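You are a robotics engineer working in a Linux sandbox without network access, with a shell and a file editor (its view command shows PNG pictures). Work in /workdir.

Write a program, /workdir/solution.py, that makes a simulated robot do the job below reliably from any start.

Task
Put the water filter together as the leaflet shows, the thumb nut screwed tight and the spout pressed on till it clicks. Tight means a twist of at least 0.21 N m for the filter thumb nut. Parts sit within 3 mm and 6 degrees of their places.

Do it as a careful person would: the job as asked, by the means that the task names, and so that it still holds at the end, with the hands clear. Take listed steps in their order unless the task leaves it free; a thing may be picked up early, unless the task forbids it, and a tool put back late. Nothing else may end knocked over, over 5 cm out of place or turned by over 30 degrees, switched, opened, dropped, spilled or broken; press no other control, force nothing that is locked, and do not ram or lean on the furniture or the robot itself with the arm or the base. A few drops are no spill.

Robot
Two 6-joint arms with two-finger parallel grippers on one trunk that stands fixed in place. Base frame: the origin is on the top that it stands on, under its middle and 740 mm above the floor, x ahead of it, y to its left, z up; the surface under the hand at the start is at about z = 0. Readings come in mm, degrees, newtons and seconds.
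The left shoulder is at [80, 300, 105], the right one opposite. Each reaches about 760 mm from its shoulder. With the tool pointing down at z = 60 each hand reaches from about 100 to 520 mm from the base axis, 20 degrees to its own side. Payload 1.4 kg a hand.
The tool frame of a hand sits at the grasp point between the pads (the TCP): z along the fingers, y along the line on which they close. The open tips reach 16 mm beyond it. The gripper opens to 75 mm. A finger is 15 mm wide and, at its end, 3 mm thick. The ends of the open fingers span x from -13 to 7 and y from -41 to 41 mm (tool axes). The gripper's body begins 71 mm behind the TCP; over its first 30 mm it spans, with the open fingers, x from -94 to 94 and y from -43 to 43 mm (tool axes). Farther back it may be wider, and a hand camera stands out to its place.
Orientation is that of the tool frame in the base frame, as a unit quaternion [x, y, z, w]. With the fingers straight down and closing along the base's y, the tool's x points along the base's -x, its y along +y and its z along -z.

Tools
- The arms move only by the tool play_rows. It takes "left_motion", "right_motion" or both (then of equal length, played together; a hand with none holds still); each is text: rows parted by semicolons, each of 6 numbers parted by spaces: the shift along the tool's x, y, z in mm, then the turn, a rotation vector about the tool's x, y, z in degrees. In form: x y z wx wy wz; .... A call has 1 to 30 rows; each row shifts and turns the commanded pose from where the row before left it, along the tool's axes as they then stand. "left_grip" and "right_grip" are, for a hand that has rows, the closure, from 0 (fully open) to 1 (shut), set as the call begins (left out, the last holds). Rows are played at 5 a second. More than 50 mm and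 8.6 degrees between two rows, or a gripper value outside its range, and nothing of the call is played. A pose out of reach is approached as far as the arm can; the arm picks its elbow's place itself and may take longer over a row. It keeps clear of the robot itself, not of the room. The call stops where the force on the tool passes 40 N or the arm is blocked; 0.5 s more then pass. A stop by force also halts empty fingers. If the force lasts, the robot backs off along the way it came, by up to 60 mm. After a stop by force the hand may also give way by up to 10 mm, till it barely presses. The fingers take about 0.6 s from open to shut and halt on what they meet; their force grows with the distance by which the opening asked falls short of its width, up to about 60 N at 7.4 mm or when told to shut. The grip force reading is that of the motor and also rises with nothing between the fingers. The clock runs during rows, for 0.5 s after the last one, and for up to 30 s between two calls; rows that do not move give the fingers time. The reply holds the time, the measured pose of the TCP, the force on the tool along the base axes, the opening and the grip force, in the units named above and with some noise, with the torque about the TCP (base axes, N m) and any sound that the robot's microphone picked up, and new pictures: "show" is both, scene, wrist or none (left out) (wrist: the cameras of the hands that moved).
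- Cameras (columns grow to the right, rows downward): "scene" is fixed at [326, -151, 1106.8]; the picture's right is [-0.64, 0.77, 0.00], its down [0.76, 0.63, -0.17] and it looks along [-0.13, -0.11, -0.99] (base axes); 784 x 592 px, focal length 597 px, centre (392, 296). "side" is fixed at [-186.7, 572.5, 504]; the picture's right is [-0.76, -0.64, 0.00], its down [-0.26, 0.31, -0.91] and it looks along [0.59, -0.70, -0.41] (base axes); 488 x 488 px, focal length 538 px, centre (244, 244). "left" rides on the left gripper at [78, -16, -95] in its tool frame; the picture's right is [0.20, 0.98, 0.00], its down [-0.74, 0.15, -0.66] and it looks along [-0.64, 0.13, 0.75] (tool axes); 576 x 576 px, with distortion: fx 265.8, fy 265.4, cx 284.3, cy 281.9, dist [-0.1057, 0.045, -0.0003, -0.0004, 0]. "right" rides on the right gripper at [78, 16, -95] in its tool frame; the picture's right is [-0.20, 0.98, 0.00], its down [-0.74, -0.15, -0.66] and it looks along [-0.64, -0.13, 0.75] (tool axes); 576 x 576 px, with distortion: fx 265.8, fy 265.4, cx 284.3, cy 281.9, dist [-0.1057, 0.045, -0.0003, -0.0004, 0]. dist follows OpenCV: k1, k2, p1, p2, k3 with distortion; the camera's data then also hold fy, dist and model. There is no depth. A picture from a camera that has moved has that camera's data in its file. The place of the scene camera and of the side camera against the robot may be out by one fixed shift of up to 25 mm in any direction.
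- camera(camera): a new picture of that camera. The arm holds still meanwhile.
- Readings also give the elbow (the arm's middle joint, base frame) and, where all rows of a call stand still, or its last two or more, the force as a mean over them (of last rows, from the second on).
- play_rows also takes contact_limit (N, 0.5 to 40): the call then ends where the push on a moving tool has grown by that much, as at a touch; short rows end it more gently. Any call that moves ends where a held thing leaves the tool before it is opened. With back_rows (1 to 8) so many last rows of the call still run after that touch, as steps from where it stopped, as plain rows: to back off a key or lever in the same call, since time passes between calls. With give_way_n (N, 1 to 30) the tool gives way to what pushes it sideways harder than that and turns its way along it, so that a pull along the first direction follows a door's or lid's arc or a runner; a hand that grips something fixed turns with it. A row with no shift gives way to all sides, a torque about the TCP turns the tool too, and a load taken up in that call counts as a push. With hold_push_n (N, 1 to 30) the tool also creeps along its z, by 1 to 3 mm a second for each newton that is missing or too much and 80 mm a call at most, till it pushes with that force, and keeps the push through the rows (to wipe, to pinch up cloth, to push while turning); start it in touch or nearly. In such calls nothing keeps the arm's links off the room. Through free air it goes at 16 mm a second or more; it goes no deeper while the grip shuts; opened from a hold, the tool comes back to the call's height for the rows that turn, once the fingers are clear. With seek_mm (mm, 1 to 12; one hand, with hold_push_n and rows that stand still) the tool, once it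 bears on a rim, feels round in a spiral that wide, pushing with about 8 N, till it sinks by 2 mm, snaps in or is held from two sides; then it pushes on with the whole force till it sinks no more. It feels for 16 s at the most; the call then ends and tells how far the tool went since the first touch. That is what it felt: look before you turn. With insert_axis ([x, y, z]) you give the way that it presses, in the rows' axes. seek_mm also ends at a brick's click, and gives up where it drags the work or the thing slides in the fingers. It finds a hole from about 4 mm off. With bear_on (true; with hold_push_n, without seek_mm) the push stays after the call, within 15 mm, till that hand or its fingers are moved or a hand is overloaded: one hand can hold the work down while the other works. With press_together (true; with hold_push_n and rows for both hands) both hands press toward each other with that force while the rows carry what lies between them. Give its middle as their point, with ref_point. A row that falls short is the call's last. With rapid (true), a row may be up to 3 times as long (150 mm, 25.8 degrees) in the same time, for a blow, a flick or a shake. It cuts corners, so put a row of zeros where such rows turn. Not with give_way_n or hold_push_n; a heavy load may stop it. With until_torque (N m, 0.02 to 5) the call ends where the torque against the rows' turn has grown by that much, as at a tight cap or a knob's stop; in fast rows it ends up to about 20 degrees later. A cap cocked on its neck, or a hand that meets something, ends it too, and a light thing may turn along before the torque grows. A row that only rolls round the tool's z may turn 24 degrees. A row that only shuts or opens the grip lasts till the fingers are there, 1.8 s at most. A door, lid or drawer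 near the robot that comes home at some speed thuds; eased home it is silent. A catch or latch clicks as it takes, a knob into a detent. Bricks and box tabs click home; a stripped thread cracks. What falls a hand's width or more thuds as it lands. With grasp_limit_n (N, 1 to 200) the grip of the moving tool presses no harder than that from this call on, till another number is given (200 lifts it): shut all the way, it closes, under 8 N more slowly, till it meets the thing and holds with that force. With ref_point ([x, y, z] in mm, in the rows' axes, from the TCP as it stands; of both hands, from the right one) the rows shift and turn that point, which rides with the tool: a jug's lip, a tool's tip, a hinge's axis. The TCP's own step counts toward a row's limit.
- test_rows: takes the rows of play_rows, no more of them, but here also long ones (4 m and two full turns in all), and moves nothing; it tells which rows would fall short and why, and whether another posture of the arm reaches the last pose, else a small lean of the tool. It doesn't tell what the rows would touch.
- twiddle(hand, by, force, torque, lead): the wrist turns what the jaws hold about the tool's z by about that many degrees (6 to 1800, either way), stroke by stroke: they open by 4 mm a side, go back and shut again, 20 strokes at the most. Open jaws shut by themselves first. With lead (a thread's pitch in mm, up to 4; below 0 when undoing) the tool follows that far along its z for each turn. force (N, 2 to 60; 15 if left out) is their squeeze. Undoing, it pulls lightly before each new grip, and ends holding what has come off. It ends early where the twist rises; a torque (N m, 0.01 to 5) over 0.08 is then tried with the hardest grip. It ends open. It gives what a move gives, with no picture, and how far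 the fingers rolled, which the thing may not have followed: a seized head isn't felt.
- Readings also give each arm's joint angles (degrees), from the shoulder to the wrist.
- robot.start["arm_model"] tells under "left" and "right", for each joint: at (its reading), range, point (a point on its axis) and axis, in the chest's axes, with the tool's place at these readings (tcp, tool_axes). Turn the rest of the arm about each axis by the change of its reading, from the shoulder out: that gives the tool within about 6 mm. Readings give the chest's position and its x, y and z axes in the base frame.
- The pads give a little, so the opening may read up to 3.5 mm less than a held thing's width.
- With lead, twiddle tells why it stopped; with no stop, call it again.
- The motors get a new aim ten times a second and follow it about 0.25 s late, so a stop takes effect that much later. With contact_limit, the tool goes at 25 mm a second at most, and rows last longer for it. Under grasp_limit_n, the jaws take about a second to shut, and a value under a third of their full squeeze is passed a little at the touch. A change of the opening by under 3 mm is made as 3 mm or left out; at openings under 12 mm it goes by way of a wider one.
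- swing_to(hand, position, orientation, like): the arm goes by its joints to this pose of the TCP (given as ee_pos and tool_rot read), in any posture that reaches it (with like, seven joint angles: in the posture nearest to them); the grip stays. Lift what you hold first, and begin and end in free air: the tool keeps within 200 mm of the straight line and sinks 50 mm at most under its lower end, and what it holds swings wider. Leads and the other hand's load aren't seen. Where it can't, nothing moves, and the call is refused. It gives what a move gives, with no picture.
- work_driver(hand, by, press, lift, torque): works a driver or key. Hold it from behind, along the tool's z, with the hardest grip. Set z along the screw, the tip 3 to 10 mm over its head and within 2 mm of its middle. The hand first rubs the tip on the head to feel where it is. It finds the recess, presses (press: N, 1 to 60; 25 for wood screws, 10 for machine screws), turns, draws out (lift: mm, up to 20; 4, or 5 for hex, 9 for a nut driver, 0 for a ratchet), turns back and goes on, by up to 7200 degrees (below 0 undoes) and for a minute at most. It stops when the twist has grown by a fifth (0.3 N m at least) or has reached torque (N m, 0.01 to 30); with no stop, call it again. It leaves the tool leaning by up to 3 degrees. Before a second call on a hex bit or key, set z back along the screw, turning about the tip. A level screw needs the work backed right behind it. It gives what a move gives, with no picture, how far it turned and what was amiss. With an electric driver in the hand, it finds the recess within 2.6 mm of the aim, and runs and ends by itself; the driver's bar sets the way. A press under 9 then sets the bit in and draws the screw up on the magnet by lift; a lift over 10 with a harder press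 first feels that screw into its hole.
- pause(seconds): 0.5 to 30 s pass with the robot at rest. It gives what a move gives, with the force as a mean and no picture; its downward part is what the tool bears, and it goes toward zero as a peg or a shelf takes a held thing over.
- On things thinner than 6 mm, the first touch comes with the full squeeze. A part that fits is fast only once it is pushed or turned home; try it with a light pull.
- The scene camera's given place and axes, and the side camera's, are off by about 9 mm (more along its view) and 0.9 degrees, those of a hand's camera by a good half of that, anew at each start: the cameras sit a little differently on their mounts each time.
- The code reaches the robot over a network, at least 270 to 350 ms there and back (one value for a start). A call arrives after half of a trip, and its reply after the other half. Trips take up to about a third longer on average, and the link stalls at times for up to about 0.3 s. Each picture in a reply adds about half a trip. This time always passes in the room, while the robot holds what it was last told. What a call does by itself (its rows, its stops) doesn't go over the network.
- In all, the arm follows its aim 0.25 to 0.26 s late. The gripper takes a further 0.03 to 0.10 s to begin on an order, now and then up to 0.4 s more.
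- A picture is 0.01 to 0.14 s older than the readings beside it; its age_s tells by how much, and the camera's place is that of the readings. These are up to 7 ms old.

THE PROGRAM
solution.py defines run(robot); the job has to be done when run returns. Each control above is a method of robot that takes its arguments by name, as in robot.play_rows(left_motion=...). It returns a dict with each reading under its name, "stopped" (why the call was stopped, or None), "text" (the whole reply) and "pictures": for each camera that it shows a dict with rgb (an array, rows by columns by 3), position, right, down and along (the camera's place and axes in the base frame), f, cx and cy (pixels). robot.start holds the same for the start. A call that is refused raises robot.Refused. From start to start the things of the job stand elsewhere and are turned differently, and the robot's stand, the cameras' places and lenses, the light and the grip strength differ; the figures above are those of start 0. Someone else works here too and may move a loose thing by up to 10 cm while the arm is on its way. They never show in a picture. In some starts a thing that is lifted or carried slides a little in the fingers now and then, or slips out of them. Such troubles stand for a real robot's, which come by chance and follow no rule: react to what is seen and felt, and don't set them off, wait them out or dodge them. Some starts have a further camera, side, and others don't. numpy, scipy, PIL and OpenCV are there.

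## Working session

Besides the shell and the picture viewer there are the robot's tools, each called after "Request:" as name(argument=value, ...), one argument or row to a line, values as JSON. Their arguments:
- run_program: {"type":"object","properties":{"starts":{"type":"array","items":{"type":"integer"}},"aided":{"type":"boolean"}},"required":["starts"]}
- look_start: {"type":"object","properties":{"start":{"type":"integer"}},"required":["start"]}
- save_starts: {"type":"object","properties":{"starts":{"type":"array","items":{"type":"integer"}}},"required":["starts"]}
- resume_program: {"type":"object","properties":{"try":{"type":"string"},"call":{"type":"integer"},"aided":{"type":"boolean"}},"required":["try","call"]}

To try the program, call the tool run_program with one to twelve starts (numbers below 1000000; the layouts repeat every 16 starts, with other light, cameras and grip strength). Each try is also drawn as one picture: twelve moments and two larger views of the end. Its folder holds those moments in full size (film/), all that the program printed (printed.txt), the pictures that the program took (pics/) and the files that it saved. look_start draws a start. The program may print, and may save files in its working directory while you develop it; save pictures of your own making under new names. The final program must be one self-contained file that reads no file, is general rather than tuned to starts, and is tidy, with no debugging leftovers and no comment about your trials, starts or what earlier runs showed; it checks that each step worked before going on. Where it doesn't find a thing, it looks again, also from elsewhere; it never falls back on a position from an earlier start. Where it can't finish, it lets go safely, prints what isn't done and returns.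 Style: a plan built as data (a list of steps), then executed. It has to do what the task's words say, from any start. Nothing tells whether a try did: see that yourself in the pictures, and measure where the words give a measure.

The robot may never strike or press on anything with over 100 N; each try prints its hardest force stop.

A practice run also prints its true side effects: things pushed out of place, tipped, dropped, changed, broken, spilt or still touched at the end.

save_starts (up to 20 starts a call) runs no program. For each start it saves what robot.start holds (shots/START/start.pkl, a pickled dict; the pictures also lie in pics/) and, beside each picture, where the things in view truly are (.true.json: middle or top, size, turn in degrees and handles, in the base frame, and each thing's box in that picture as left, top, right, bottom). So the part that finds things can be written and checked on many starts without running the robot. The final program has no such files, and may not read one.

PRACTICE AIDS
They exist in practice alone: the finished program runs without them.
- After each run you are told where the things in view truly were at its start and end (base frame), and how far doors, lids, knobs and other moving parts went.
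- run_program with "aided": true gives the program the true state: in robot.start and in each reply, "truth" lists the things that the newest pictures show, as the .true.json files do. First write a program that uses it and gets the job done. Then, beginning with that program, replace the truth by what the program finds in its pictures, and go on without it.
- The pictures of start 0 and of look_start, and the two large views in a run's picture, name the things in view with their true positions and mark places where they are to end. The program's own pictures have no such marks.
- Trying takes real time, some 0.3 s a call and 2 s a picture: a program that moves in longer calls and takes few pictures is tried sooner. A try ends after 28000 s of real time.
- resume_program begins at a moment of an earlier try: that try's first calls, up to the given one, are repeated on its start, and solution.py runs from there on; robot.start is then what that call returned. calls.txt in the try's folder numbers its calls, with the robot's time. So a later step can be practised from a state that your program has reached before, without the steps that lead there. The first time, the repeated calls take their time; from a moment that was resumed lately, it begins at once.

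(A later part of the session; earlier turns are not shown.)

View /workdir/runs/044_start67/film.png

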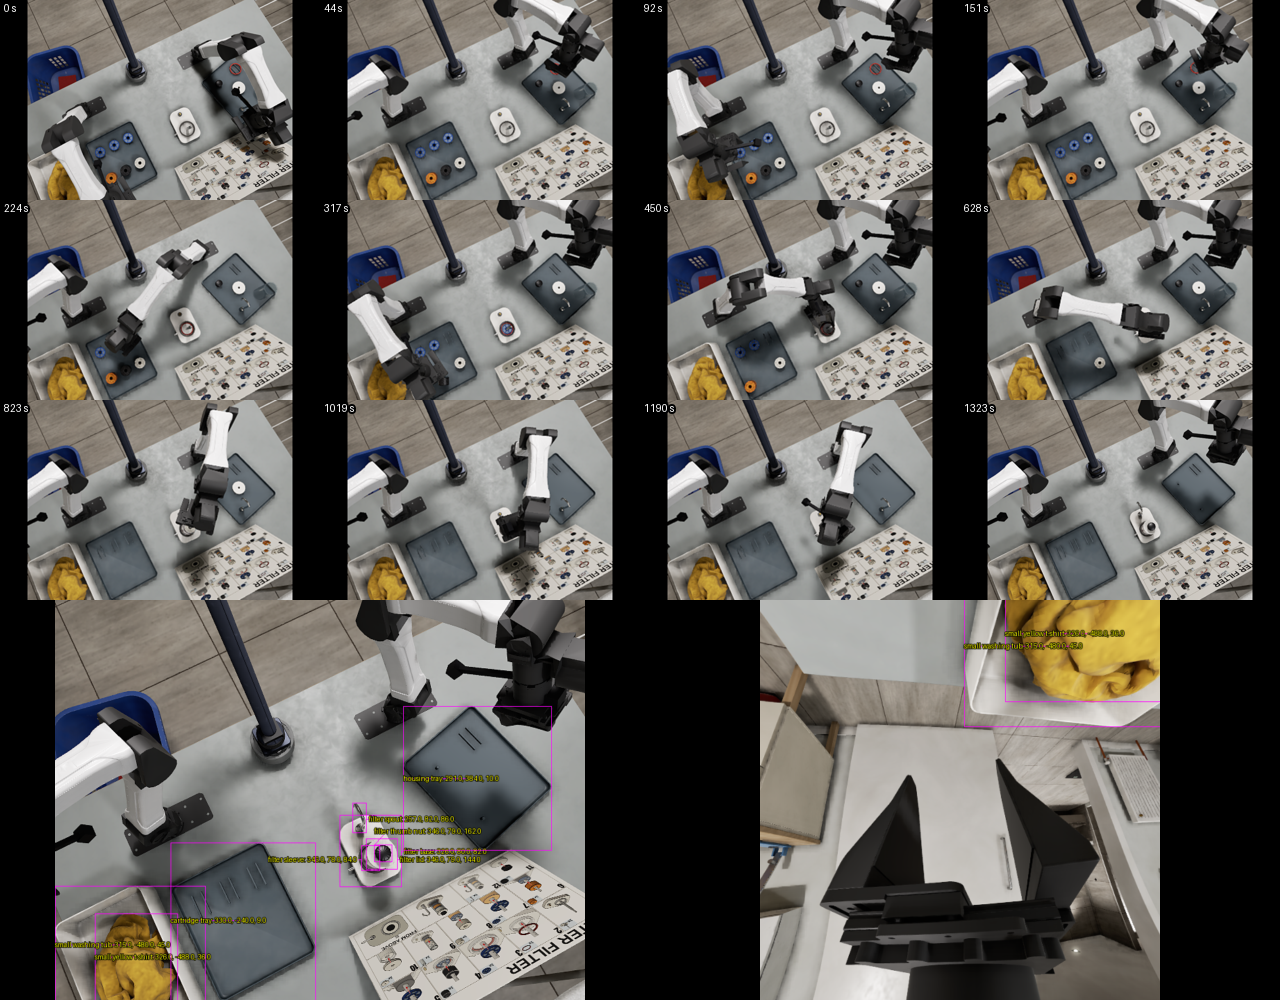

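Request:
run_program(
  starts=[72,73,74,76,77,78,79,80,81,82,83,91],
)

```text
start 72: the program ran to its end; ended at 1039 s after 400 calls; force stops 0; side effects: none; picture: runs/045_start72/film.png
truly, at the start (base frame, mm): filter base middle [356.0, -237.0, 82.0], turned -90.0 degrees; seal ring middle [247.0, 138.0, 15.0], turned -95.0 degrees; strainer disc middle [260.0, -472.0, 17.0], turned -90.0 degrees; carbon cartridge middle [380.0, -540.0, 21.0], turned -90.0 degrees; strainer disc middle [260.0, -540.0, 17.0], turned -90.0 degrees; resin cartridge middle [380.0, -608.0, 21.0], turned -90.0 degrees; strainer disc middle [260.0, -608.0, 17.0], turned -90.0 degrees; mineral cartridge middle [380.0, -472.0, 21.0], turned -90.0 degrees; filter sleeve middle [406.0, 125.0, 64.0], turned -95.0 degrees; filter lid middle [317.0, 77.0, 14.0], turned -95.0 degrees; filter thumb nut middle [238.0, 28.0, 16.0], turned -95.0 degrees; filter spout middle [374.0, 12.0, 66.0], turned 175.0 degrees; cartridge tray middle [330.0, -540.0, 9.0], turned -90.0 degrees; small washing tub middle [315.0, -780.0, 45.0], turned -90.0 degrees; small yellow t-shirt middle [326.0, -788.0, 36.0], its own corners (two of the hem, then the upper outer ends) [[301.0, -836.0, 5.0], [309.0, -768.0, 5.0], [294.0, -704.0, 5.0], [367.0, -833.0, 5.0]], the middle of its top edge [344.0, -728.0, 40.0], 19% lying open; housing tray middle [317.0, 77.0, 10.0], turned -95.0 degrees
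truly, at the end (base frame, mm): filter base middle [356.0, -237.0, 82.0], turned -90.0 degrees; seal ring middle [356.0, -217.0, 24.0], turned -145.0 degrees; strainer disc middle [355.0, -217.0, 26.0], turned -27.0 degrees; carbon cartridge middle [355.0, -217.0, 44.0], turned -36.0 degrees; strainer disc middle [355.0, -217.0, 62.0], turned -22.0 degrees; resin cartridge middle [356.0, -217.0, 81.0], turned -29.0 degrees; strainer disc middle [355.0, -217.0, 99.0], turned -11.0 degrees; mineral cartridge middle [355.0, -217.0, 118.0], turned -42.0 degrees; filter sleeve middle [357.0, -218.0, 84.0], turned -133.0 degrees; filter lid middle [356.0, -218.0, 144.0], turned -143.0 degrees; filter thumb nut middle [356.0, -217.0, 162.0], turned 148.0 degrees; filter spout middle [355.0, -307.0, 86.0], turned -92.0 degrees; cartridge tray middle [331.0, -539.0, 9.0], turned -90.0 degrees; housing tray middle [317.0, 77.0, 10.0], turned -95.0 degrees; small washing tub middle [315.0, -780.0, 45.0], turned -90.0 degrees; small yellow t-shirt middle [326.0, -788.0, 36.0], its own corners (two of the hem, then the upper outer ends) [[301.0, -836.0, 5.0], [309.0, -768.0, 5.0], [294.0, -704.0, 5.0], [367.0, -833.0, 5.0]], the middle of its top edge [344.0, -728.0, 40.0], 19% lying open
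screw the thumb nut tight: the nut is not between the fingers
The thumb nut is tight: 0.36 N m.
The water filter is assembled.

start 73: the program ran to its end; ended at 1045 s after 391 calls; force stops 0; side effects: none; picture: runs/045_start73/film.png
truly, at the start (base frame, mm): filter base middle [305.0, -233.0, 82.0], turned 83.0 degrees; seal ring middle [158.0, 142.0, 15.0], turned -82.0 degrees; strainer disc middle [210.0, -422.0, 17.0], turned -90.0 degrees; carbon cartridge middle [330.0, -490.0, 21.0], turned -90.0 degrees; strainer disc middle [210.0, -490.0, 17.0], turned -90.0 degrees; resin cartridge middle [330.0, -558.0, 21.0], turned -90.0 degrees; strainer disc middle [210.0, -558.0, 17.0], turned -90.0 degrees; mineral cartridge middle [330.0, -422.0, 21.0], turned -90.0 degrees; filter sleeve middle [316.0, 166.0, 64.0], turned -82.0 degrees; filter lid middle [240.0, 99.0, 14.0], turned -82.0 degrees; filter thumb nut middle [174.0, 34.0, 16.0], turned -82.0 degrees; filter spout middle [311.0, 49.0, 66.0], turned -172.0 degrees; small washing tub middle [265.0, -730.0, 45.0], turned -90.0 degrees; small yellow t-shirt middle [276.0, -738.0, 36.0], its own corners (two of the hem, then the upper outer ends) [[251.0, -786.0, 5.0], [259.0, -718.0, 5.0], [244.0, -654.0, 5.0], [317.0, -783.0, 5.0]], the middle of its top edge [294.0, -678.0, 40.0], 19% lying open; cartridge tray middle [280.0, -490.0, 9.0], turned -90.0 degrees; housing tray middle [240.0, 99.0, 10.0], turned -82.0 degrees
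truly, at the end (base frame, mm): filter base middle [305.0, -233.0, 82.0], turned 82.0 degrees; seal ring middle [303.0, -252.0, 24.0], turned -146.0 degrees; strainer disc middle [303.0, -254.0, 26.0], turned -9.0 degrees; carbon cartridge middle [303.0, -253.0, 44.0], turned -40.0 degrees; strainer disc middle [302.0, -253.0, 62.0], turned -22.0 degrees; resin cartridge middle [302.0, -253.0, 81.0], turned -36.0 degrees; strainer disc middle [302.0, -253.0, 99.0], turned -18.0 degrees; mineral cartridge middle [302.0, -253.0, 118.0], turned -55.0 degrees; filter sleeve middle [303.0, -252.0, 84.0], turned -133.0 degrees; filter lid middle [303.0, -253.0, 144.0], turned -143.0 degrees; filter thumb nut middle [302.0, -253.0, 162.0], turned 153.0 degrees; filter spout middle [315.0, -164.0, 86.0], turned 82.0 degrees; cartridge tray middle [280.0, -490.0, 9.0], turned -90.0 degrees; small washing tub middle [265.0, -730.0, 45.0], turned -90.0 degrees; small yellow t-shirt middle [276.0, -738.0, 36.0], its own corners (two of the hem, then the upper outer ends) [[251.0, -786.0, 5.0], [259.0, -718.0, 5.0], [244.0, -654.0, 5.0], [317.0, -783.0, 5.0]], the middle of its top edge [294.0, -678.0, 40.0], 19% lying open; housing tray middle [240.0, 99.0, 10.0], turned -82.0 degrees
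The thumb nut is tight: 0.38 N m.
The water filter is assembled.

start 74: the program ran to its end; ended at 1089 s after 399 calls; force stops 0; side effects: none; picture: runs/045_start74/film.png
truly, at the start (base frame, mm): filter base middle [277.0, -211.0, 82.0], turned -43.0 degrees; seal ring middle [195.0, 160.0, 15.0], turned -93.0 degrees; strainer disc middle [210.0, -422.0, 17.0], turned -90.0 degrees; carbon cartridge middle [330.0, -490.0, 21.0], turned -90.0 degrees; strainer disc middle [210.0, -490.0, 17.0], turned -90.0 degrees; resin cartridge middle [330.0, -558.0, 21.0], turned -90.0 degrees; strainer disc middle [210.0, -558.0, 17.0], turned -90.0 degrees; mineral cartridge middle [330.0, -422.0, 21.0], turned -90.0 degrees; filter sleeve middle [355.0, 152.0, 64.0], turned -93.0 degrees; filter lid middle [267.0, 101.0, 14.0], turned -93.0 degrees; filter thumb nut middle [190.0, 50.0, 16.0], turned -93.0 degrees; filter spout middle [327.0, 38.0, 66.0], turned 177.0 degrees; cartridge tray middle [280.0, -490.0, 9.0], turned -90.0 degrees; housing tray middle [267.0, 101.0, 10.0], turned -93.0 degrees; small washing tub middle [265.0, -730.0, 45.0], turned -90.0 degrees; small yellow t-shirt middle [276.0, -738.0, 36.0], its own corners (two of the hem, then the upper outer ends) [[251.0, -786.0, 5.0], [259.0, -718.0, 5.0], [244.0, -654.0, 5.0], [317.0, -783.0, 5.0]], the middle of its top edge [294.0, -678.0, 40.0], 19% lying open
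truly, at the end (base frame, mm): filter base middle [273.0, -212.0, 82.0], turned -41.0 degrees; seal ring middle [258.0, -199.0, 24.0], turned -145.0 degrees; strainer disc middle [257.0, -199.0, 26.0], turned 4.0 degrees; carbon cartridge middle [257.0, -199.0, 44.0], turned -22.0 degrees; strainer disc middle [257.0, -199.0, 62.0], turned -7.0 degrees; resin cartridge middle [257.0, -199.0, 81.0], turned -17.0 degrees; mineral cartridge middle [257.0, -199.0, 118.0], turned -34.0 degrees; filter sleeve middle [258.0, -199.0, 84.0], turned -122.0 degrees; filter lid middle [258.0, -200.0, 144.0], turned -130.0 degrees; filter thumb nut middle [257.0, -199.0, 162.0], turned 170.0 degrees; filter spout middle [325.0, -257.0, 86.0], turned -39.0 degrees; cartridge tray middle [280.0, -490.0, 9.0], turned -90.0 degrees; small washing tub middle [265.0, -730.0, 45.0], turned -90.0 degrees; small yellow t-shirt middle [276.0, -738.0, 36.0], its own corners (two of the hem, then the upper outer ends) [[251.0, -786.0, 5.0], [259.0, -718.0, 5.0], [244.0, -654.0, 5.0], [317.0, -783.0, 5.0]], the middle of its top edge [294.0, -678.0, 40.0], 19% lying open; housing tray middle [267.0, 101.0, 10.0], turned -93.0 degrees
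The thumb nut is tight: 0.34 N m.
The water filter is assembled.

start 76: the program ran to its end; ended at 980 s after 380 calls; force stops 0; side effects: none; picture: runs/045_start76/film.png
truly, at the start (base frame, mm): filter base middle [321.0, -191.0, 82.0], turned 136.0 degrees; seal ring middle [191.0, 172.0, 15.0], turned -103.0 degrees; strainer disc middle [210.0, -422.0, 17.0], turned -90.0 degrees; carbon cartridge middle [330.0, -490.0, 21.0], turned -90.0 degrees; strainer disc middle [210.0, -490.0, 17.0], turned -90.0 degrees; resin cartridge middle [330.0, -558.0, 21.0], turned -90.0 degrees; strainer disc middle [210.0, -558.0, 17.0], turned -90.0 degrees; mineral cartridge middle [330.0, -422.0, 21.0], turned -90.0 degrees; filter sleeve middle [347.0, 135.0, 64.0], turned -103.0 degrees; filter lid middle [251.0, 101.0, 14.0], turned -103.0 degrees; filter thumb nut middle [166.0, 65.0, 16.0], turned -103.0 degrees; filter spout middle [298.0, 28.0, 66.0], turned 167.0 degrees; small washing tub middle [258.0, -734.0, 45.0], turned -89.0 degrees; small yellow t-shirt middle [270.0, -741.0, 35.0], its own corners (two of the hem, then the upper outer ends) [[246.0, -791.0, 5.0], [253.0, -722.0, 5.0], [237.0, -656.0, 5.0], [312.0, -786.0, 5.0]], the middle of its top edge [288.0, -681.0, 37.0], 20% lying open; cartridge tray middle [280.0, -490.0, 9.0], turned -90.0 degrees; housing tray middle [251.0, 101.0, 10.0], turned -103.0 degrees
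truly, at the end (base frame, mm): filter base middle [321.0, -190.0, 82.0], turned 135.0 degrees; seal ring middle [335.0, -205.0, 24.0], turned -154.0 degrees; strainer disc middle [335.0, -204.0, 26.0], turned -10.0 degrees; carbon cartridge middle [336.0, -205.0, 44.0], turned -34.0 degrees; strainer disc middle [336.0, -204.0, 62.0], turned -18.0 degrees; resin cartridge middle [336.0, -204.0, 81.0], turned -25.0 degrees; strainer disc middle [335.0, -204.0, 99.0], turned -8.0 degrees; mineral cartridge middle [335.0, -204.0, 118.0], turned -46.0 degrees; filter sleeve middle [336.0, -204.0, 84.0], turned -143.0 degrees; filter lid middle [335.0, -205.0, 144.0], turned -151.0 degrees; filter thumb nut middle [335.0, -204.0, 162.0], turned 143.0 degrees; filter spout middle [272.0, -141.0, 86.0], turned 135.0 degrees; cartridge tray middle [281.0, -490.0, 9.0], turned -90.0 degrees; small washing tub middle [258.0, -734.0, 45.0], turned -89.0 degrees; small yellow t-shirt middle [270.0, -741.0, 35.0], its own corners (two of the hem, then the upper outer ends) [[246.0, -791.0, 5.0], [253.0, -722.0, 5.0], [237.0, -656.0, 5.0], [312.0, -786.0, 5.0]], the middle of its top edge [288.0, -681.0, 37.0], 20% lying open; housing tray middle [252.0, 101.0, 10.0], turned -103.0 degrees
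The thumb nut is tight: 0.33 N m.
The water filter is assembled.

start 77: the program ran to its end; ended at 4470 s after 1276 calls; force stops 0; side effects: none; picture: runs/045_start77/film.png
truly, at the start (base frame, mm): filter base middle [321.0, -220.0, 82.0], turned -171.0 degrees; seal ring middle [217.0, 210.0, 15.0], turned -98.0 degrees; strainer disc middle [260.0, -372.0, 17.0], turned -90.0 degrees; carbon cartridge middle [380.0, -440.0, 21.0], turned -90.0 degrees; strainer disc middle [260.0, -440.0, 17.0], turned -90.0 degrees; resin cartridge middle [380.0, -508.0, 21.0], turned -90.0 degrees; strainer disc middle [260.0, -508.0, 17.0], turned -90.0 degrees; mineral cartridge middle [380.0, -372.0, 21.0], turned -90.0 degrees; filter sleeve middle [375.0, 188.0, 64.0], turned -98.0 degrees; filter lid middle [283.0, 145.0, 14.0], turned -98.0 degrees; filter thumb nut middle [201.0, 101.0, 16.0], turned -98.0 degrees; filter spout middle [337.0, 77.0, 66.0], turned 172.0 degrees; cartridge tray middle [330.0, -440.0, 9.0], turned -90.0 degrees; housing tray middle [283.0, 145.0, 10.0], turned -98.0 degrees; filter leaflet middle [588.0, -161.0, 133.0], turned -92.0 degrees; small washing tub middle [315.0, -680.0, 45.0], turned -90.0 degrees
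truly, at the end (base frame, mm): filter base middle [321.0, -220.0, 82.0], turned -171.0 degrees; seal ring middle [341.0, -216.0, 24.0], turned -161.0 degrees; strainer disc middle [341.0, -216.0, 25.0], turned -43.0 degrees; carbon cartridge middle [342.0, -217.0, 44.0], turned -52.0 degrees; strainer disc middle [341.0, -216.0, 62.0], turned -32.0 degrees; resin cartridge middle [341.0, -216.0, 81.0], turned -73.0 degrees; strainer disc middle [341.0, -216.0, 99.0], turned -27.0 degrees; mineral cartridge middle [341.0, -216.0, 118.0], turned -51.0 degrees; filter sleeve middle [375.0, 188.0, 64.0], turned -98.0 degrees; filter lid middle [283.0, 145.0, 14.0], turned -98.0 degrees; filter thumb nut middle [201.0, 101.0, 16.0], turned -98.0 degrees; filter spout middle [337.0, 77.0, 66.0], turned 172.0 degrees; cartridge tray middle [331.0, -439.0, 9.0], turned -90.0 degrees; housing tray middle [283.0, 145.0, 10.0], turned -98.0 degrees; small washing tub middle [315.0, -680.0, 45.0], turned -90.0 degrees; small yellow t-shirt middle [326.0, -688.0, 36.0], its own corners (two of the hem, then the upper outer ends) [[301.0, -736.0, 5.0], [309.0, -668.0, 5.0], [294.0, -604.0, 5.0], [367.0, -733.0, 5.0]], the middle of its top edge [344.0, -628.0, 40.0], 19% lying open
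fit the mineral cartridge: the mineral cartridge does not show where it was
fit the mineral cartridge: the mineral cartridge is not on its pin
fit the mineral cartridge: the mineral cartridge does not show where it was
fit the mineral cartridge: the mineral cartridge does not show where it was
fit the mineral cartridge: the right arm does not reach far enough
fit the mineral cartridge: the mineral cartridge does not show where it was
fit the mineral cartridge: the mineral cartridge does not show where it was
fit the mineral cartridge: the mineral cartridge does not show where it was
fit the mineral cartridge: the mineral cartridge does not show where it was
fit the mineral cartridge: the mineral cartridge does not show where it was
Stopped: it went wrong 10 times. Not done: fit the mineral cartridge; fit the sleeve; fit the lid; set the thumb nut on the rod; run the thumb nut down; screw the thumb nut tight; set the spout on its nipple; press the spout on; take the hands clear.

start 78: the program ran to its end; ended at 1038 s after 390 calls; force stops 0; side effects: none; picture: runs/045_start78/film.png
truly, at the start (base frame, mm): filter base middle [286.0, -193.0, 82.0], turned -2.0 degrees; seal ring middle [154.0, 161.0, 15.0], turned -95.0 degrees; strainer disc middle [210.0, -422.0, 17.0], turned -90.0 degrees; carbon cartridge middle [330.0, -490.0, 21.0], turned -90.0 degrees; strainer disc middle [210.0, -490.0, 17.0], turned -90.0 degrees; resin cartridge middle [330.0, -558.0, 21.0], turned -90.0 degrees; strainer disc middle [210.0, -558.0, 17.0], turned -90.0 degrees; mineral cartridge middle [330.0, -422.0, 21.0], turned -90.0 degrees; filter sleeve middle [313.0, 148.0, 64.0], turned -95.0 degrees; filter lid middle [224.0, 100.0, 14.0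], turned -95.0 degrees; filter thumb nut middle [144.0, 52.0, 16.0], turned -95.0 degrees; filter spout middle [281.0, 35.0, 66.0], turned 175.0 degrees; cartridge tray middle [280.0, -490.0, 9.0], turned -90.0 degrees; small washing tub middle [265.0, -730.0, 45.0], turned -90.0 degrees; small yellow t-shirt middle [276.0, -738.0, 36.0], its own corners (two of the hem, then the upper outer ends) [[251.0, -786.0, 5.0], [259.0, -718.0, 5.0], [244.0, -654.0, 5.0], [317.0, -783.0, 5.0]], the middle of its top edge [294.0, -678.0, 40.0], 19% lying open; housing tray middle [224.0, 100.0, 10.0], turned -95.0 degrees
truly, at the end (base frame, mm): filter base middle [285.0, -193.0, 82.0], turned -1.0 degrees; seal ring middle [265.0, -193.0, 24.0], turned -153.0 degrees; strainer disc middle [266.0, -193.0, 26.0], turned -7.0 degrees; carbon cartridge middle [266.0, -193.0, 44.0], turned -24.0 degrees; strainer disc middle [265.0, -192.0, 62.0], turned -13.0 degrees; resin cartridge middle [265.0, -192.0, 81.0], turned -20.0 degrees; strainer disc middle [265.0, -193.0, 99.0], turned -2.0 degrees; mineral cartridge middle [265.0, -193.0, 118.0], turned -35.0 degrees; filter sleeve middle [266.0, -193.0, 84.0], turned -131.0 degrees; filter lid middle [266.0, -193.0, 144.0], turned -140.0 degrees; filter thumb nut middle [265.0, -193.0, 162.0], turned 153.0 degrees; filter spout middle [355.0, -194.0, 86.0], turned -1.0 degrees; cartridge tray middle [280.0, -490.0, 9.0], turned -90.0 degrees; small washing tub middle [265.0, -730.0, 45.0], turned -90.0 degrees; small yellow t-shirt middle [276.0, -738.0, 36.0], its own corners (two of the hem, then the upper outer ends) [[251.0, -786.0, 5.0], [259.0, -718.0, 5.0], [244.0, -654.0, 5.0], [317.0, -783.0, 5.0]], the middle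 of its top edge [294.0, -678.0, 40.0], 19% lying open; housing tray middle [224.0, 100.0, 10.0], turned -95.0 degrees
The thumb nut is tight: 0.35 N m.
The water filter is assembled.

start 79: the program ran to its end; ended at 1143 s after 434 calls; force stops 0; side effects: none; picture: runs/045_start79/film.png
truly, at the start (base frame, mm): filter base middle [356.0, 71.0, 82.0], turned 15.0 degrees; seal ring middle [191.0, 411.0, 15.0], turned -90.0 degrees; strainer disc middle [260.0, -172.0, 17.0], turned -90.0 degrees; carbon cartridge middle [380.0, -240.0, 21.0], turned -90.0 degrees; strainer disc middle [260.0, -240.0, 17.0], turned -90.0 degrees; resin cartridge middle [380.0, -308.0, 21.0], turned -90.0 degrees; strainer disc middle [260.0, -308.0, 17.0], turned -90.0 degrees; mineral cartridge middle [380.0, -172.0, 21.0], turned -90.0 degrees; filter sleeve middle [351.0, 411.0, 64.0], turned -90.0 degrees; filter lid middle [267.0, 356.0, 14.0], turned -90.0 degrees; filter thumb nut middle [192.0, 301.0, 16.0], turned -90.0 degrees; filter spout middle [329.0, 296.0, 66.0], turned -180.0 degrees; cartridge tray middle [330.0, -240.0, 9.0], turned -90.0 degrees; housing tray middle [267.0, 356.0, 10.0], turned -90.0 degrees; small yellow t-shirt middle [326.0, -488.0, 36.0], its own corners (two of the hem, then the upper outer ends) [[301.0, -536.0, 5.0], [309.0, -468.0, 5.0], [294.0, -404.0, 5.0], [367.0, -533.0, 5.0]], the middle of its top edge [344.0, -428.0, 40.0], 19% lying open; small washing tub middle [315.0, -480.0, 45.0], turned -90.0 degrees
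truly, at the end (base frame, mm): filter base middle [356.0, 71.0, 82.0], turned 16.0 degrees; seal ring middle [336.0, 65.0, 24.0], turned -138.0 degrees; strainer disc middle [337.0, 65.0, 26.0], turned -61.0 degrees; carbon cartridge middle [337.0, 66.0, 44.0], turned -49.0 degrees; strainer disc middle [337.0, 65.0, 62.0], turned -56.0 degrees; resin cartridge middle [337.0, 66.0, 81.0], turned -34.0 degrees; strainer disc middle [338.0, 65.0, 99.0], turned 10.0 degrees; mineral cartridge middle [338.0, 65.0, 118.0], turned -74.0 degrees; filter sleeve middle [338.0, 65.0, 84.0], turned -155.0 degrees; filter lid middle [337.0, 65.0, 144.0], turned -155.0 degrees; filter thumb nut middle [337.0, 65.0, 162.0], turned 137.0 degrees; filter spout middle [423.0, 89.0, 86.0], turned 14.0 degrees; housing tray middle [267.0, 356.0, 10.0], turned -90.0 degrees; small yellow t-shirt middle [326.0, -488.0, 36.0], its own corners (two of the hem, then the upper outer ends) [[301.0, -536.0, 5.0], [309.0, -468.0, 5.0], [294.0, -404.0, 5.0], [367.0, -533.0, 5.0]], the middle of its top edge [344.0, -428.0, 40.0], 19% lying open; small washing tub middle [315.0, -480.0, 45.0], turned -90.0 degrees; cartridge tray middle [330.0, -240.0, 9.0], turned -90.0 degrees
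The thumb nut is tight: 0.33 N m.
The water filter is assembled.

start 80: the program ran to its end; ended at 1038 s after 391 calls; force stops 0; side effects: none; picture: runs/045_start80/film.png
truly, at the start (base frame, mm): filter base middle [348.0, -243.0, 82.0], turned -57.0 degrees; seal ring middle [220.0, 124.0, 15.0], turned -89.0 degrees; strainer disc middle [260.0, -472.0, 17.0], turned -90.0 degrees; carbon cartridge middle [380.0, -540.0, 21.0], turned -90.0 degrees; strainer disc middle [260.0, -540.0, 17.0], turned -90.0 degrees; resin cartridge middle [380.0, -608.0, 21.0], turned -90.0 degrees; strainer disc middle [260.0, -608.0, 17.0], turned -90.0 degrees; mineral cartridge middle [380.0, -472.0, 21.0], turned -90.0 degrees; filter sleeve middle [380.0, 127.0, 64.0], turned -89.0 degrees; filter lid middle [296.0, 70.0, 14.0], turned -89.0 degrees; filter thumb nut middle [222.0, 14.0, 16.0], turned -89.0 degrees; filter spout middle [360.0, 12.0, 66.0], turned -179.0 degrees; cartridge tray middle [330.0, -540.0, 9.0], turned -90.0 degrees; small washing tub middle [315.0, -780.0, 45.0], turned -90.0 degrees; small yellow t-shirt middle [326.0, -788.0, 36.0], its own corners (two of the hem, then the upper outer ends) [[301.0, -836.0, 5.0], [309.0, -768.0, 5.0], [294.0, -704.0, 5.0], [367.0, -833.0, 5.0]], the middle of its top edge [344.0, -728.0, 40.0], 19% lying open; housing tray middle [296.0, 70.0, 10.0], turned -89.0 degrees
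truly, at the end (base frame, mm): filter base middle [347.0, -243.0, 82.0], turned -58.0 degrees; seal ring middle [337.0, -225.0, 24.0], turned -143.0 degrees; strainer disc middle [336.0, -226.0, 26.0], turned -32.0 degrees; carbon cartridge middle [337.0, -226.0, 44.0], turned -37.0 degrees; strainer disc middle [337.0, -226.0, 62.0], turned -27.0 degrees; resin cartridge middle [337.0, -226.0, 81.0], turned -31.0 degrees; strainer disc middle [337.0, -226.0, 99.0], turned -15.0 degrees; mineral cartridge middle [336.0, -226.0, 118.0], turned -47.0 degrees; filter sleeve middle [336.0, -227.0, 84.0], turned -132.0 degrees; filter lid middle [337.0, -226.0, 144.0], turned -128.0 degrees; filter thumb nut middle [336.0, -226.0, 162.0], turned 156.0 degrees; filter spout middle [384.0, -302.0, 86.0], turned -58.0 degrees; cartridge tray middle [330.0, -540.0, 9.0], turned -90.0 degrees; housing tray middle [296.0, 71.0, 10.0], turned -89.0 degrees; small washing tub middle [315.0, -780.0, 45.0], turned -90.0 degrees; small yellow t-shirt middle [326.0, -788.0, 36.0], its own corners (two of the hem, then the upper outer ends) [[301.0, -836.0, 5.0], [309.0, -768.0, 5.0], [294.0, -704.0, 5.0], [367.0, -833.0, 5.0]], the middle of its top edge [344.0, -728.0, 40.0], 19% lying open
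The thumb nut is tight: 0.38 N m.
The water filter is assembled.

start 81: the program ran to its end; ended at 1028 s after 391 calls; force stops 0; side effects: none; picture: runs/045_start81/film.png
truly, at the start (base frame, mm): filter base middle [333.0, -204.0, 82.0], turned 96.0 degrees; seal ring middle [234.0, 175.0, 15.0], turned -82.0 degrees; strainer disc middle [260.0, -422.0, 17.0], turned -90.0 degrees; carbon cartridge middle [380.0, -490.0, 21.0], turned -90.0 degrees; strainer disc middle [260.0, -490.0, 17.0], turned -90.0 degrees; resin cartridge middle [380.0, -558.0, 21.0], turned -90.0 degrees; strainer disc middle [260.0, -558.0, 17.0], turned -90.0 degrees; mineral cartridge middle [380.0, -422.0, 21.0], turned -90.0 degrees; filter sleeve middle [392.0, 197.0, 64.0], turned -82.0 degrees; filter lid middle [315.0, 131.0, 14.0], turned -82.0 degrees; filter thumb nut middle [249.0, 66.0, 16.0], turned -82.0 degrees; filter spout middle [385.0, 80.0, 66.0], turned -172.0 degrees; small washing tub middle [315.0, -730.0, 45.0], turned -90.0 degrees; small yellow t-shirt middle [326.0, -738.0, 36.0], its own corners (two of the hem, then the upper outer ends) [[301.0, -786.0, 5.0], [309.0, -718.0, 5.0], [294.0, -654.0, 5.0], [367.0, -783.0, 5.0]], the middle of its top edge [344.0, -678.0, 40.0], 19% lying open; housing tray middle [315.0, 131.0, 10.0], turned -82.0 degrees; cartridge tray middle [330.0, -490.0, 9.0], turned -90.0 degrees
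truly, at the end (base frame, mm): filter base middle [333.0, -204.0, 82.0], turned 96.0 degrees; seal ring middle [336.0, -224.0, 24.0], turned -135.0 degrees; strainer disc middle [335.0, -224.0, 26.0], turned -41.0 degrees; carbon cartridge middle [336.0, -224.0, 44.0], turned -40.0 degrees; strainer disc middle [335.0, -224.0, 62.0], turned -29.0 degrees; resin cartridge middle [336.0, -224.0, 81.0], turned -32.0 degrees; strainer disc middle [335.0, -224.0, 99.0], turned -22.0 degrees; mineral cartridge middle [335.0, -225.0, 118.0], turned -53.0 degrees; filter sleeve middle [336.0, -224.0, 84.0], turned -128.0 degrees; filter lid middle [336.0, -224.0, 144.0], turned -120.0 degrees; filter thumb nut middle [335.0, -224.0, 162.0], turned 171.0 degrees; filter spout middle [326.0, -135.0, 86.0], turned 96.0 degrees; cartridge tray middle [330.0, -490.0, 9.0], turned -90.0 degrees; housing tray middle [316.0, 132.0, 10.0], turned -82.0 degrees; orange flannel middle [30.0, 702.0, 234.0], its own corners [[26.0, 839.0, 144.0], [20.0, 575.0, 144.0], [31.0, 575.0, 149.0], [39.0, 832.0, 149.0]], 8% lying open; small washing tub middle [315.0, -730.0, 45.0], turned -90.0 degrees
The thumb nut is tight: 0.31 N m.
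The water filter is assembled.

start 82: the simulator could not run this start; take another

start 83: the program ran to its end; ended at 1045 s after 393 calls; force stops 0; side effects: none; picture: runs/045_start83/film.png
truly, at the start (base frame, mm): filter base middle [326.0, 80.0, 82.0], turned 178.0 degrees; seal ring middle [206.0, 420.0, 15.0], turned -76.0 degrees; strainer disc middle [260.0, -172.0, 17.0], turned -90.0 degrees; carbon cartridge middle [380.0, -240.0, 21.0], turned -90.0 degrees; strainer disc middle [260.0, -240.0, 17.0], turned -90.0 degrees; resin cartridge middle [380.0, -308.0, 21.0], turned -90.0 degrees; strainer disc middle [260.0, -308.0, 17.0], turned -90.0 degrees; mineral cartridge middle [380.0, -172.0, 21.0], turned -90.0 degrees; filter sleeve middle [361.0, 457.0, 64.0], turned -76.0 degrees; filter lid middle [291.0, 384.0, 14.0], turned -76.0 degrees; filter thumb nut middle [231.0, 313.0, 16.0], turned -76.0 degrees; filter spout middle [366.0, 340.0, 66.0], turned -166.0 degrees; cartridge tray middle [330.0, -240.0, 9.0], turned -90.0 degrees; housing tray middle [291.0, 384.0, 10.0], turned -76.0 degrees; filter leaflet middle [569.0, 158.0, 133.0], turned -90.0 degrees; small yellow t-shirt middle [326.0, -488.0, 36.0], its own corners (two of the hem, then the upper outer ends) [[301.0, -536.0, 5.0], [309.0, -468.0, 5.0], [294.0, -404.0, 5.0], [367.0, -533.0, 5.0]], the middle of its top edge [344.0, -428.0, 40.0], 19% lying open
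truly, at the end (base frame, mm): filter base middle [326.0, 80.0, 82.0], turned 178.0 degrees; seal ring middle [347.0, 78.0, 24.0], turned -116.0 degrees; strainer disc middle [346.0, 78.0, 26.0], turned -61.0 degrees; carbon cartridge middle [347.0, 78.0, 44.0], turned -39.0 degrees; strainer disc middle [346.0, 79.0, 62.0], turned -59.0 degrees; resin cartridge middle [346.0, 79.0, 81.0], turned -33.0 degrees; strainer disc middle [346.0, 79.0, 99.0], turned -2.0 degrees; mineral cartridge middle [346.0, 79.0, 118.0], turned -73.0 degrees; filter sleeve middle [346.0, 78.0, 84.0], turned -144.0 degrees; filter lid middle [346.0, 79.0, 144.0], turned -105.0 degrees; filter thumb nut middle [346.0, 79.0, 162.0], turned 154.0 degrees; filter spout middle [257.0, 82.0, 86.0], turned 179.0 degrees; housing tray middle [292.0, 384.0, 10.0], turned -77.0 degrees; small yellow t-shirt middle [326.0, -488.0, 36.0], its own corners (two of the hem, then the upper outer ends) [[301.0, -536.0, 5.0], [309.0, -468.0, 5.0], [294.0, -404.0, 5.0], [367.0, -533.0, 5.0]], the middle of its top edge [344.0, -428.0, 40.0], 19% lying open; small washing tub middle [315.0, -480.0, 45.0], turned -90.0 degrees; cartridge tray middle [329.0, -240.0, 9.0], turned -90.0 degrees
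The thumb nut is tight: 0.29 N m.
The water filter is assembled.

start 91: the program ran to its end; ended at 1123 s after 416 calls; force stops 0; side effects: none; picture: runs/045_start91/film.png
truly, at the start (base frame, mm): filter base middle [382.0, -215.0, 82.0], turned 82.0 degrees; seal ring middle [217.0, 241.0, 15.0], turned -101.0 degrees; strainer disc middle [260.0, -372.0, 17.0], turned -90.0 degrees; carbon cartridge middle [380.0, -440.0, 21.0], turned -90.0 degrees; strainer disc middle [260.0, -440.0, 17.0], turned -90.0 degrees; resin cartridge middle [380.0, -508.0, 21.0], turned -90.0 degrees; strainer disc middle [260.0, -508.0, 17.0], turned -90.0 degrees; mineral cartridge middle [380.0, -372.0, 21.0], turned -90.0 degrees; filter sleeve middle [374.0, 211.0, 64.0], turned -101.0 degrees; filter lid middle [280.0, 173.0, 14.0], turned -101.0 degrees; filter thumb nut middle [196.0, 133.0, 16.0], turned -101.0 degrees; filter spout middle [330.0, 102.0, 66.0], turned 169.0 degrees; housing tray middle [280.0, 173.0, 10.0], turned -101.0 degrees; cartridge tray middle [330.0, -440.0, 9.0], turned -90.0 degrees; filter leaflet middle [597.0, -111.0, 133.0], turned -90.0 degrees; small washing tub middle [315.0, -680.0, 45.0], turned -90.0 degrees
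truly, at the end (base frame, mm): filter base middle [382.0, -215.0, 82.0], turned 82.0 degrees; seal ring middle [379.0, -235.0, 24.0], turned 174.0 degrees; strainer disc middle [379.0, -236.0, 26.0], turned -49.0 degrees; carbon cartridge middle [379.0, -236.0, 44.0], turned -57.0 degrees; strainer disc middle [378.0, -235.0, 62.0], turned -44.0 degrees; resin cartridge middle [379.0, -235.0, 81.0], turned -39.0 degrees; strainer disc middle [379.0, -235.0, 99.0], turned -33.0 degrees; mineral cartridge middle [379.0, -235.0, 118.0], turned -66.0 degrees; filter sleeve middle [380.0, -235.0, 84.0], turned -141.0 degrees; filter lid middle [379.0, -234.0, 144.0], turned -159.0 degrees; filter thumb nut middle [379.0, -235.0, 162.0], turned 139.0 degrees; filter spout middle [392.0, -147.0, 86.0], turned 81.0 degrees; cartridge tray middle [331.0, -439.0, 9.0], turned -90.0 degrees; housing tray middle [280.0, 173.0, 10.0], turned -101.0 degrees; small washing tub middle [315.0, -680.0, 45.0], turned -90.0 degrees; small yellow t-shirt middle [326.0, -688.0, 36.0], its own corners (two of the hem, then the upper outer ends) [[301.0, -736.0, 5.0], [309.0, -668.0, 5.0], [294.0, -604.0, 5.0], [367.0, -733.0, 5.0]], the middle of its top edge [344.0, -628.0, 40.0], 19% lying open
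screw the thumb nut tight: the nut is not between the fingers
The thumb nut is tight: 0.35 N m.
set the spout on its nipple: something keeps the fingers from the spout
The water filter is assembled.
```

```bash
cd /workdir && cat m2.py && ls runs/045_start77/pics | grep -c png; ls runs/045_start77/pics | grep png | sed -n 55,100p | tr '\n' ' '; cmp solution.py old/final_b.py && echo same
```

```text
import glob,sys,cv2,numpy as np
def m2(run,lo,hi,box=(0,0,576,576),cols=6,size=260,pat='*_[rl]*.png',only=None):
    ims=[]
    for f in sorted(glob.glob('/workdir/runs/%s/pics/%s'%(run,pat))):
        n=int(f.split('/')[-1][:3])
        if lo<=n<=hi and (only is None or n in only):
            im=cv2.imread(f)[::-1,::-1][box[1]:box[3],box[0]:box[2]]
            im=cv2.resize(im,None,fx=size/im.shape[1],fy=size/im.shape[1],interpolation=cv2.INTER_AREA if size<im.shape[1] else cv2.INTER_CUBIC)
            cv2.putText(im,f.split('/')[-1][:5],(3,14),0,.5,(0,0,255),1);ims.append(im)
    while len(ims)%cols: ims.append(ims[0]*0)
    cv2.imwrite('/workdir/v/a.png',np.vstack([np.hstack(ims[i:i+cols]) for i in range(0,len(ims),cols)]))
555
104_right.png 1050_left.png 1054_left.png 1058_right.png 1060_right.png 1063_right.png 1064_scene.png 1066_right.png 1067_scene.png 1069_right.png 1070_scene.png 1073_left.png 1074_scene.png 1076_left.png 1077_scene.png 1080_right.png 1081_scene.png 1083_right.png 1084_scene.png 1087_right.png 1091_right.png 1093_right.png 1094_scene.png 1097_left.png 1100_left.png 1101_scene.png 1106_right.png 1109_right.png 110_right.png 1110_scene.png 1113_left.png 1116_left.png 1117_scene.png 1122_right.png 1126_right.png 1127_scene.png 1130_right.png 1133_right.png 1134_scene.png 1137_right.png 113_right.png 1140_right.png 1141_scene.png 1144_right.png 1147_right.png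 1148_scene.png same
```

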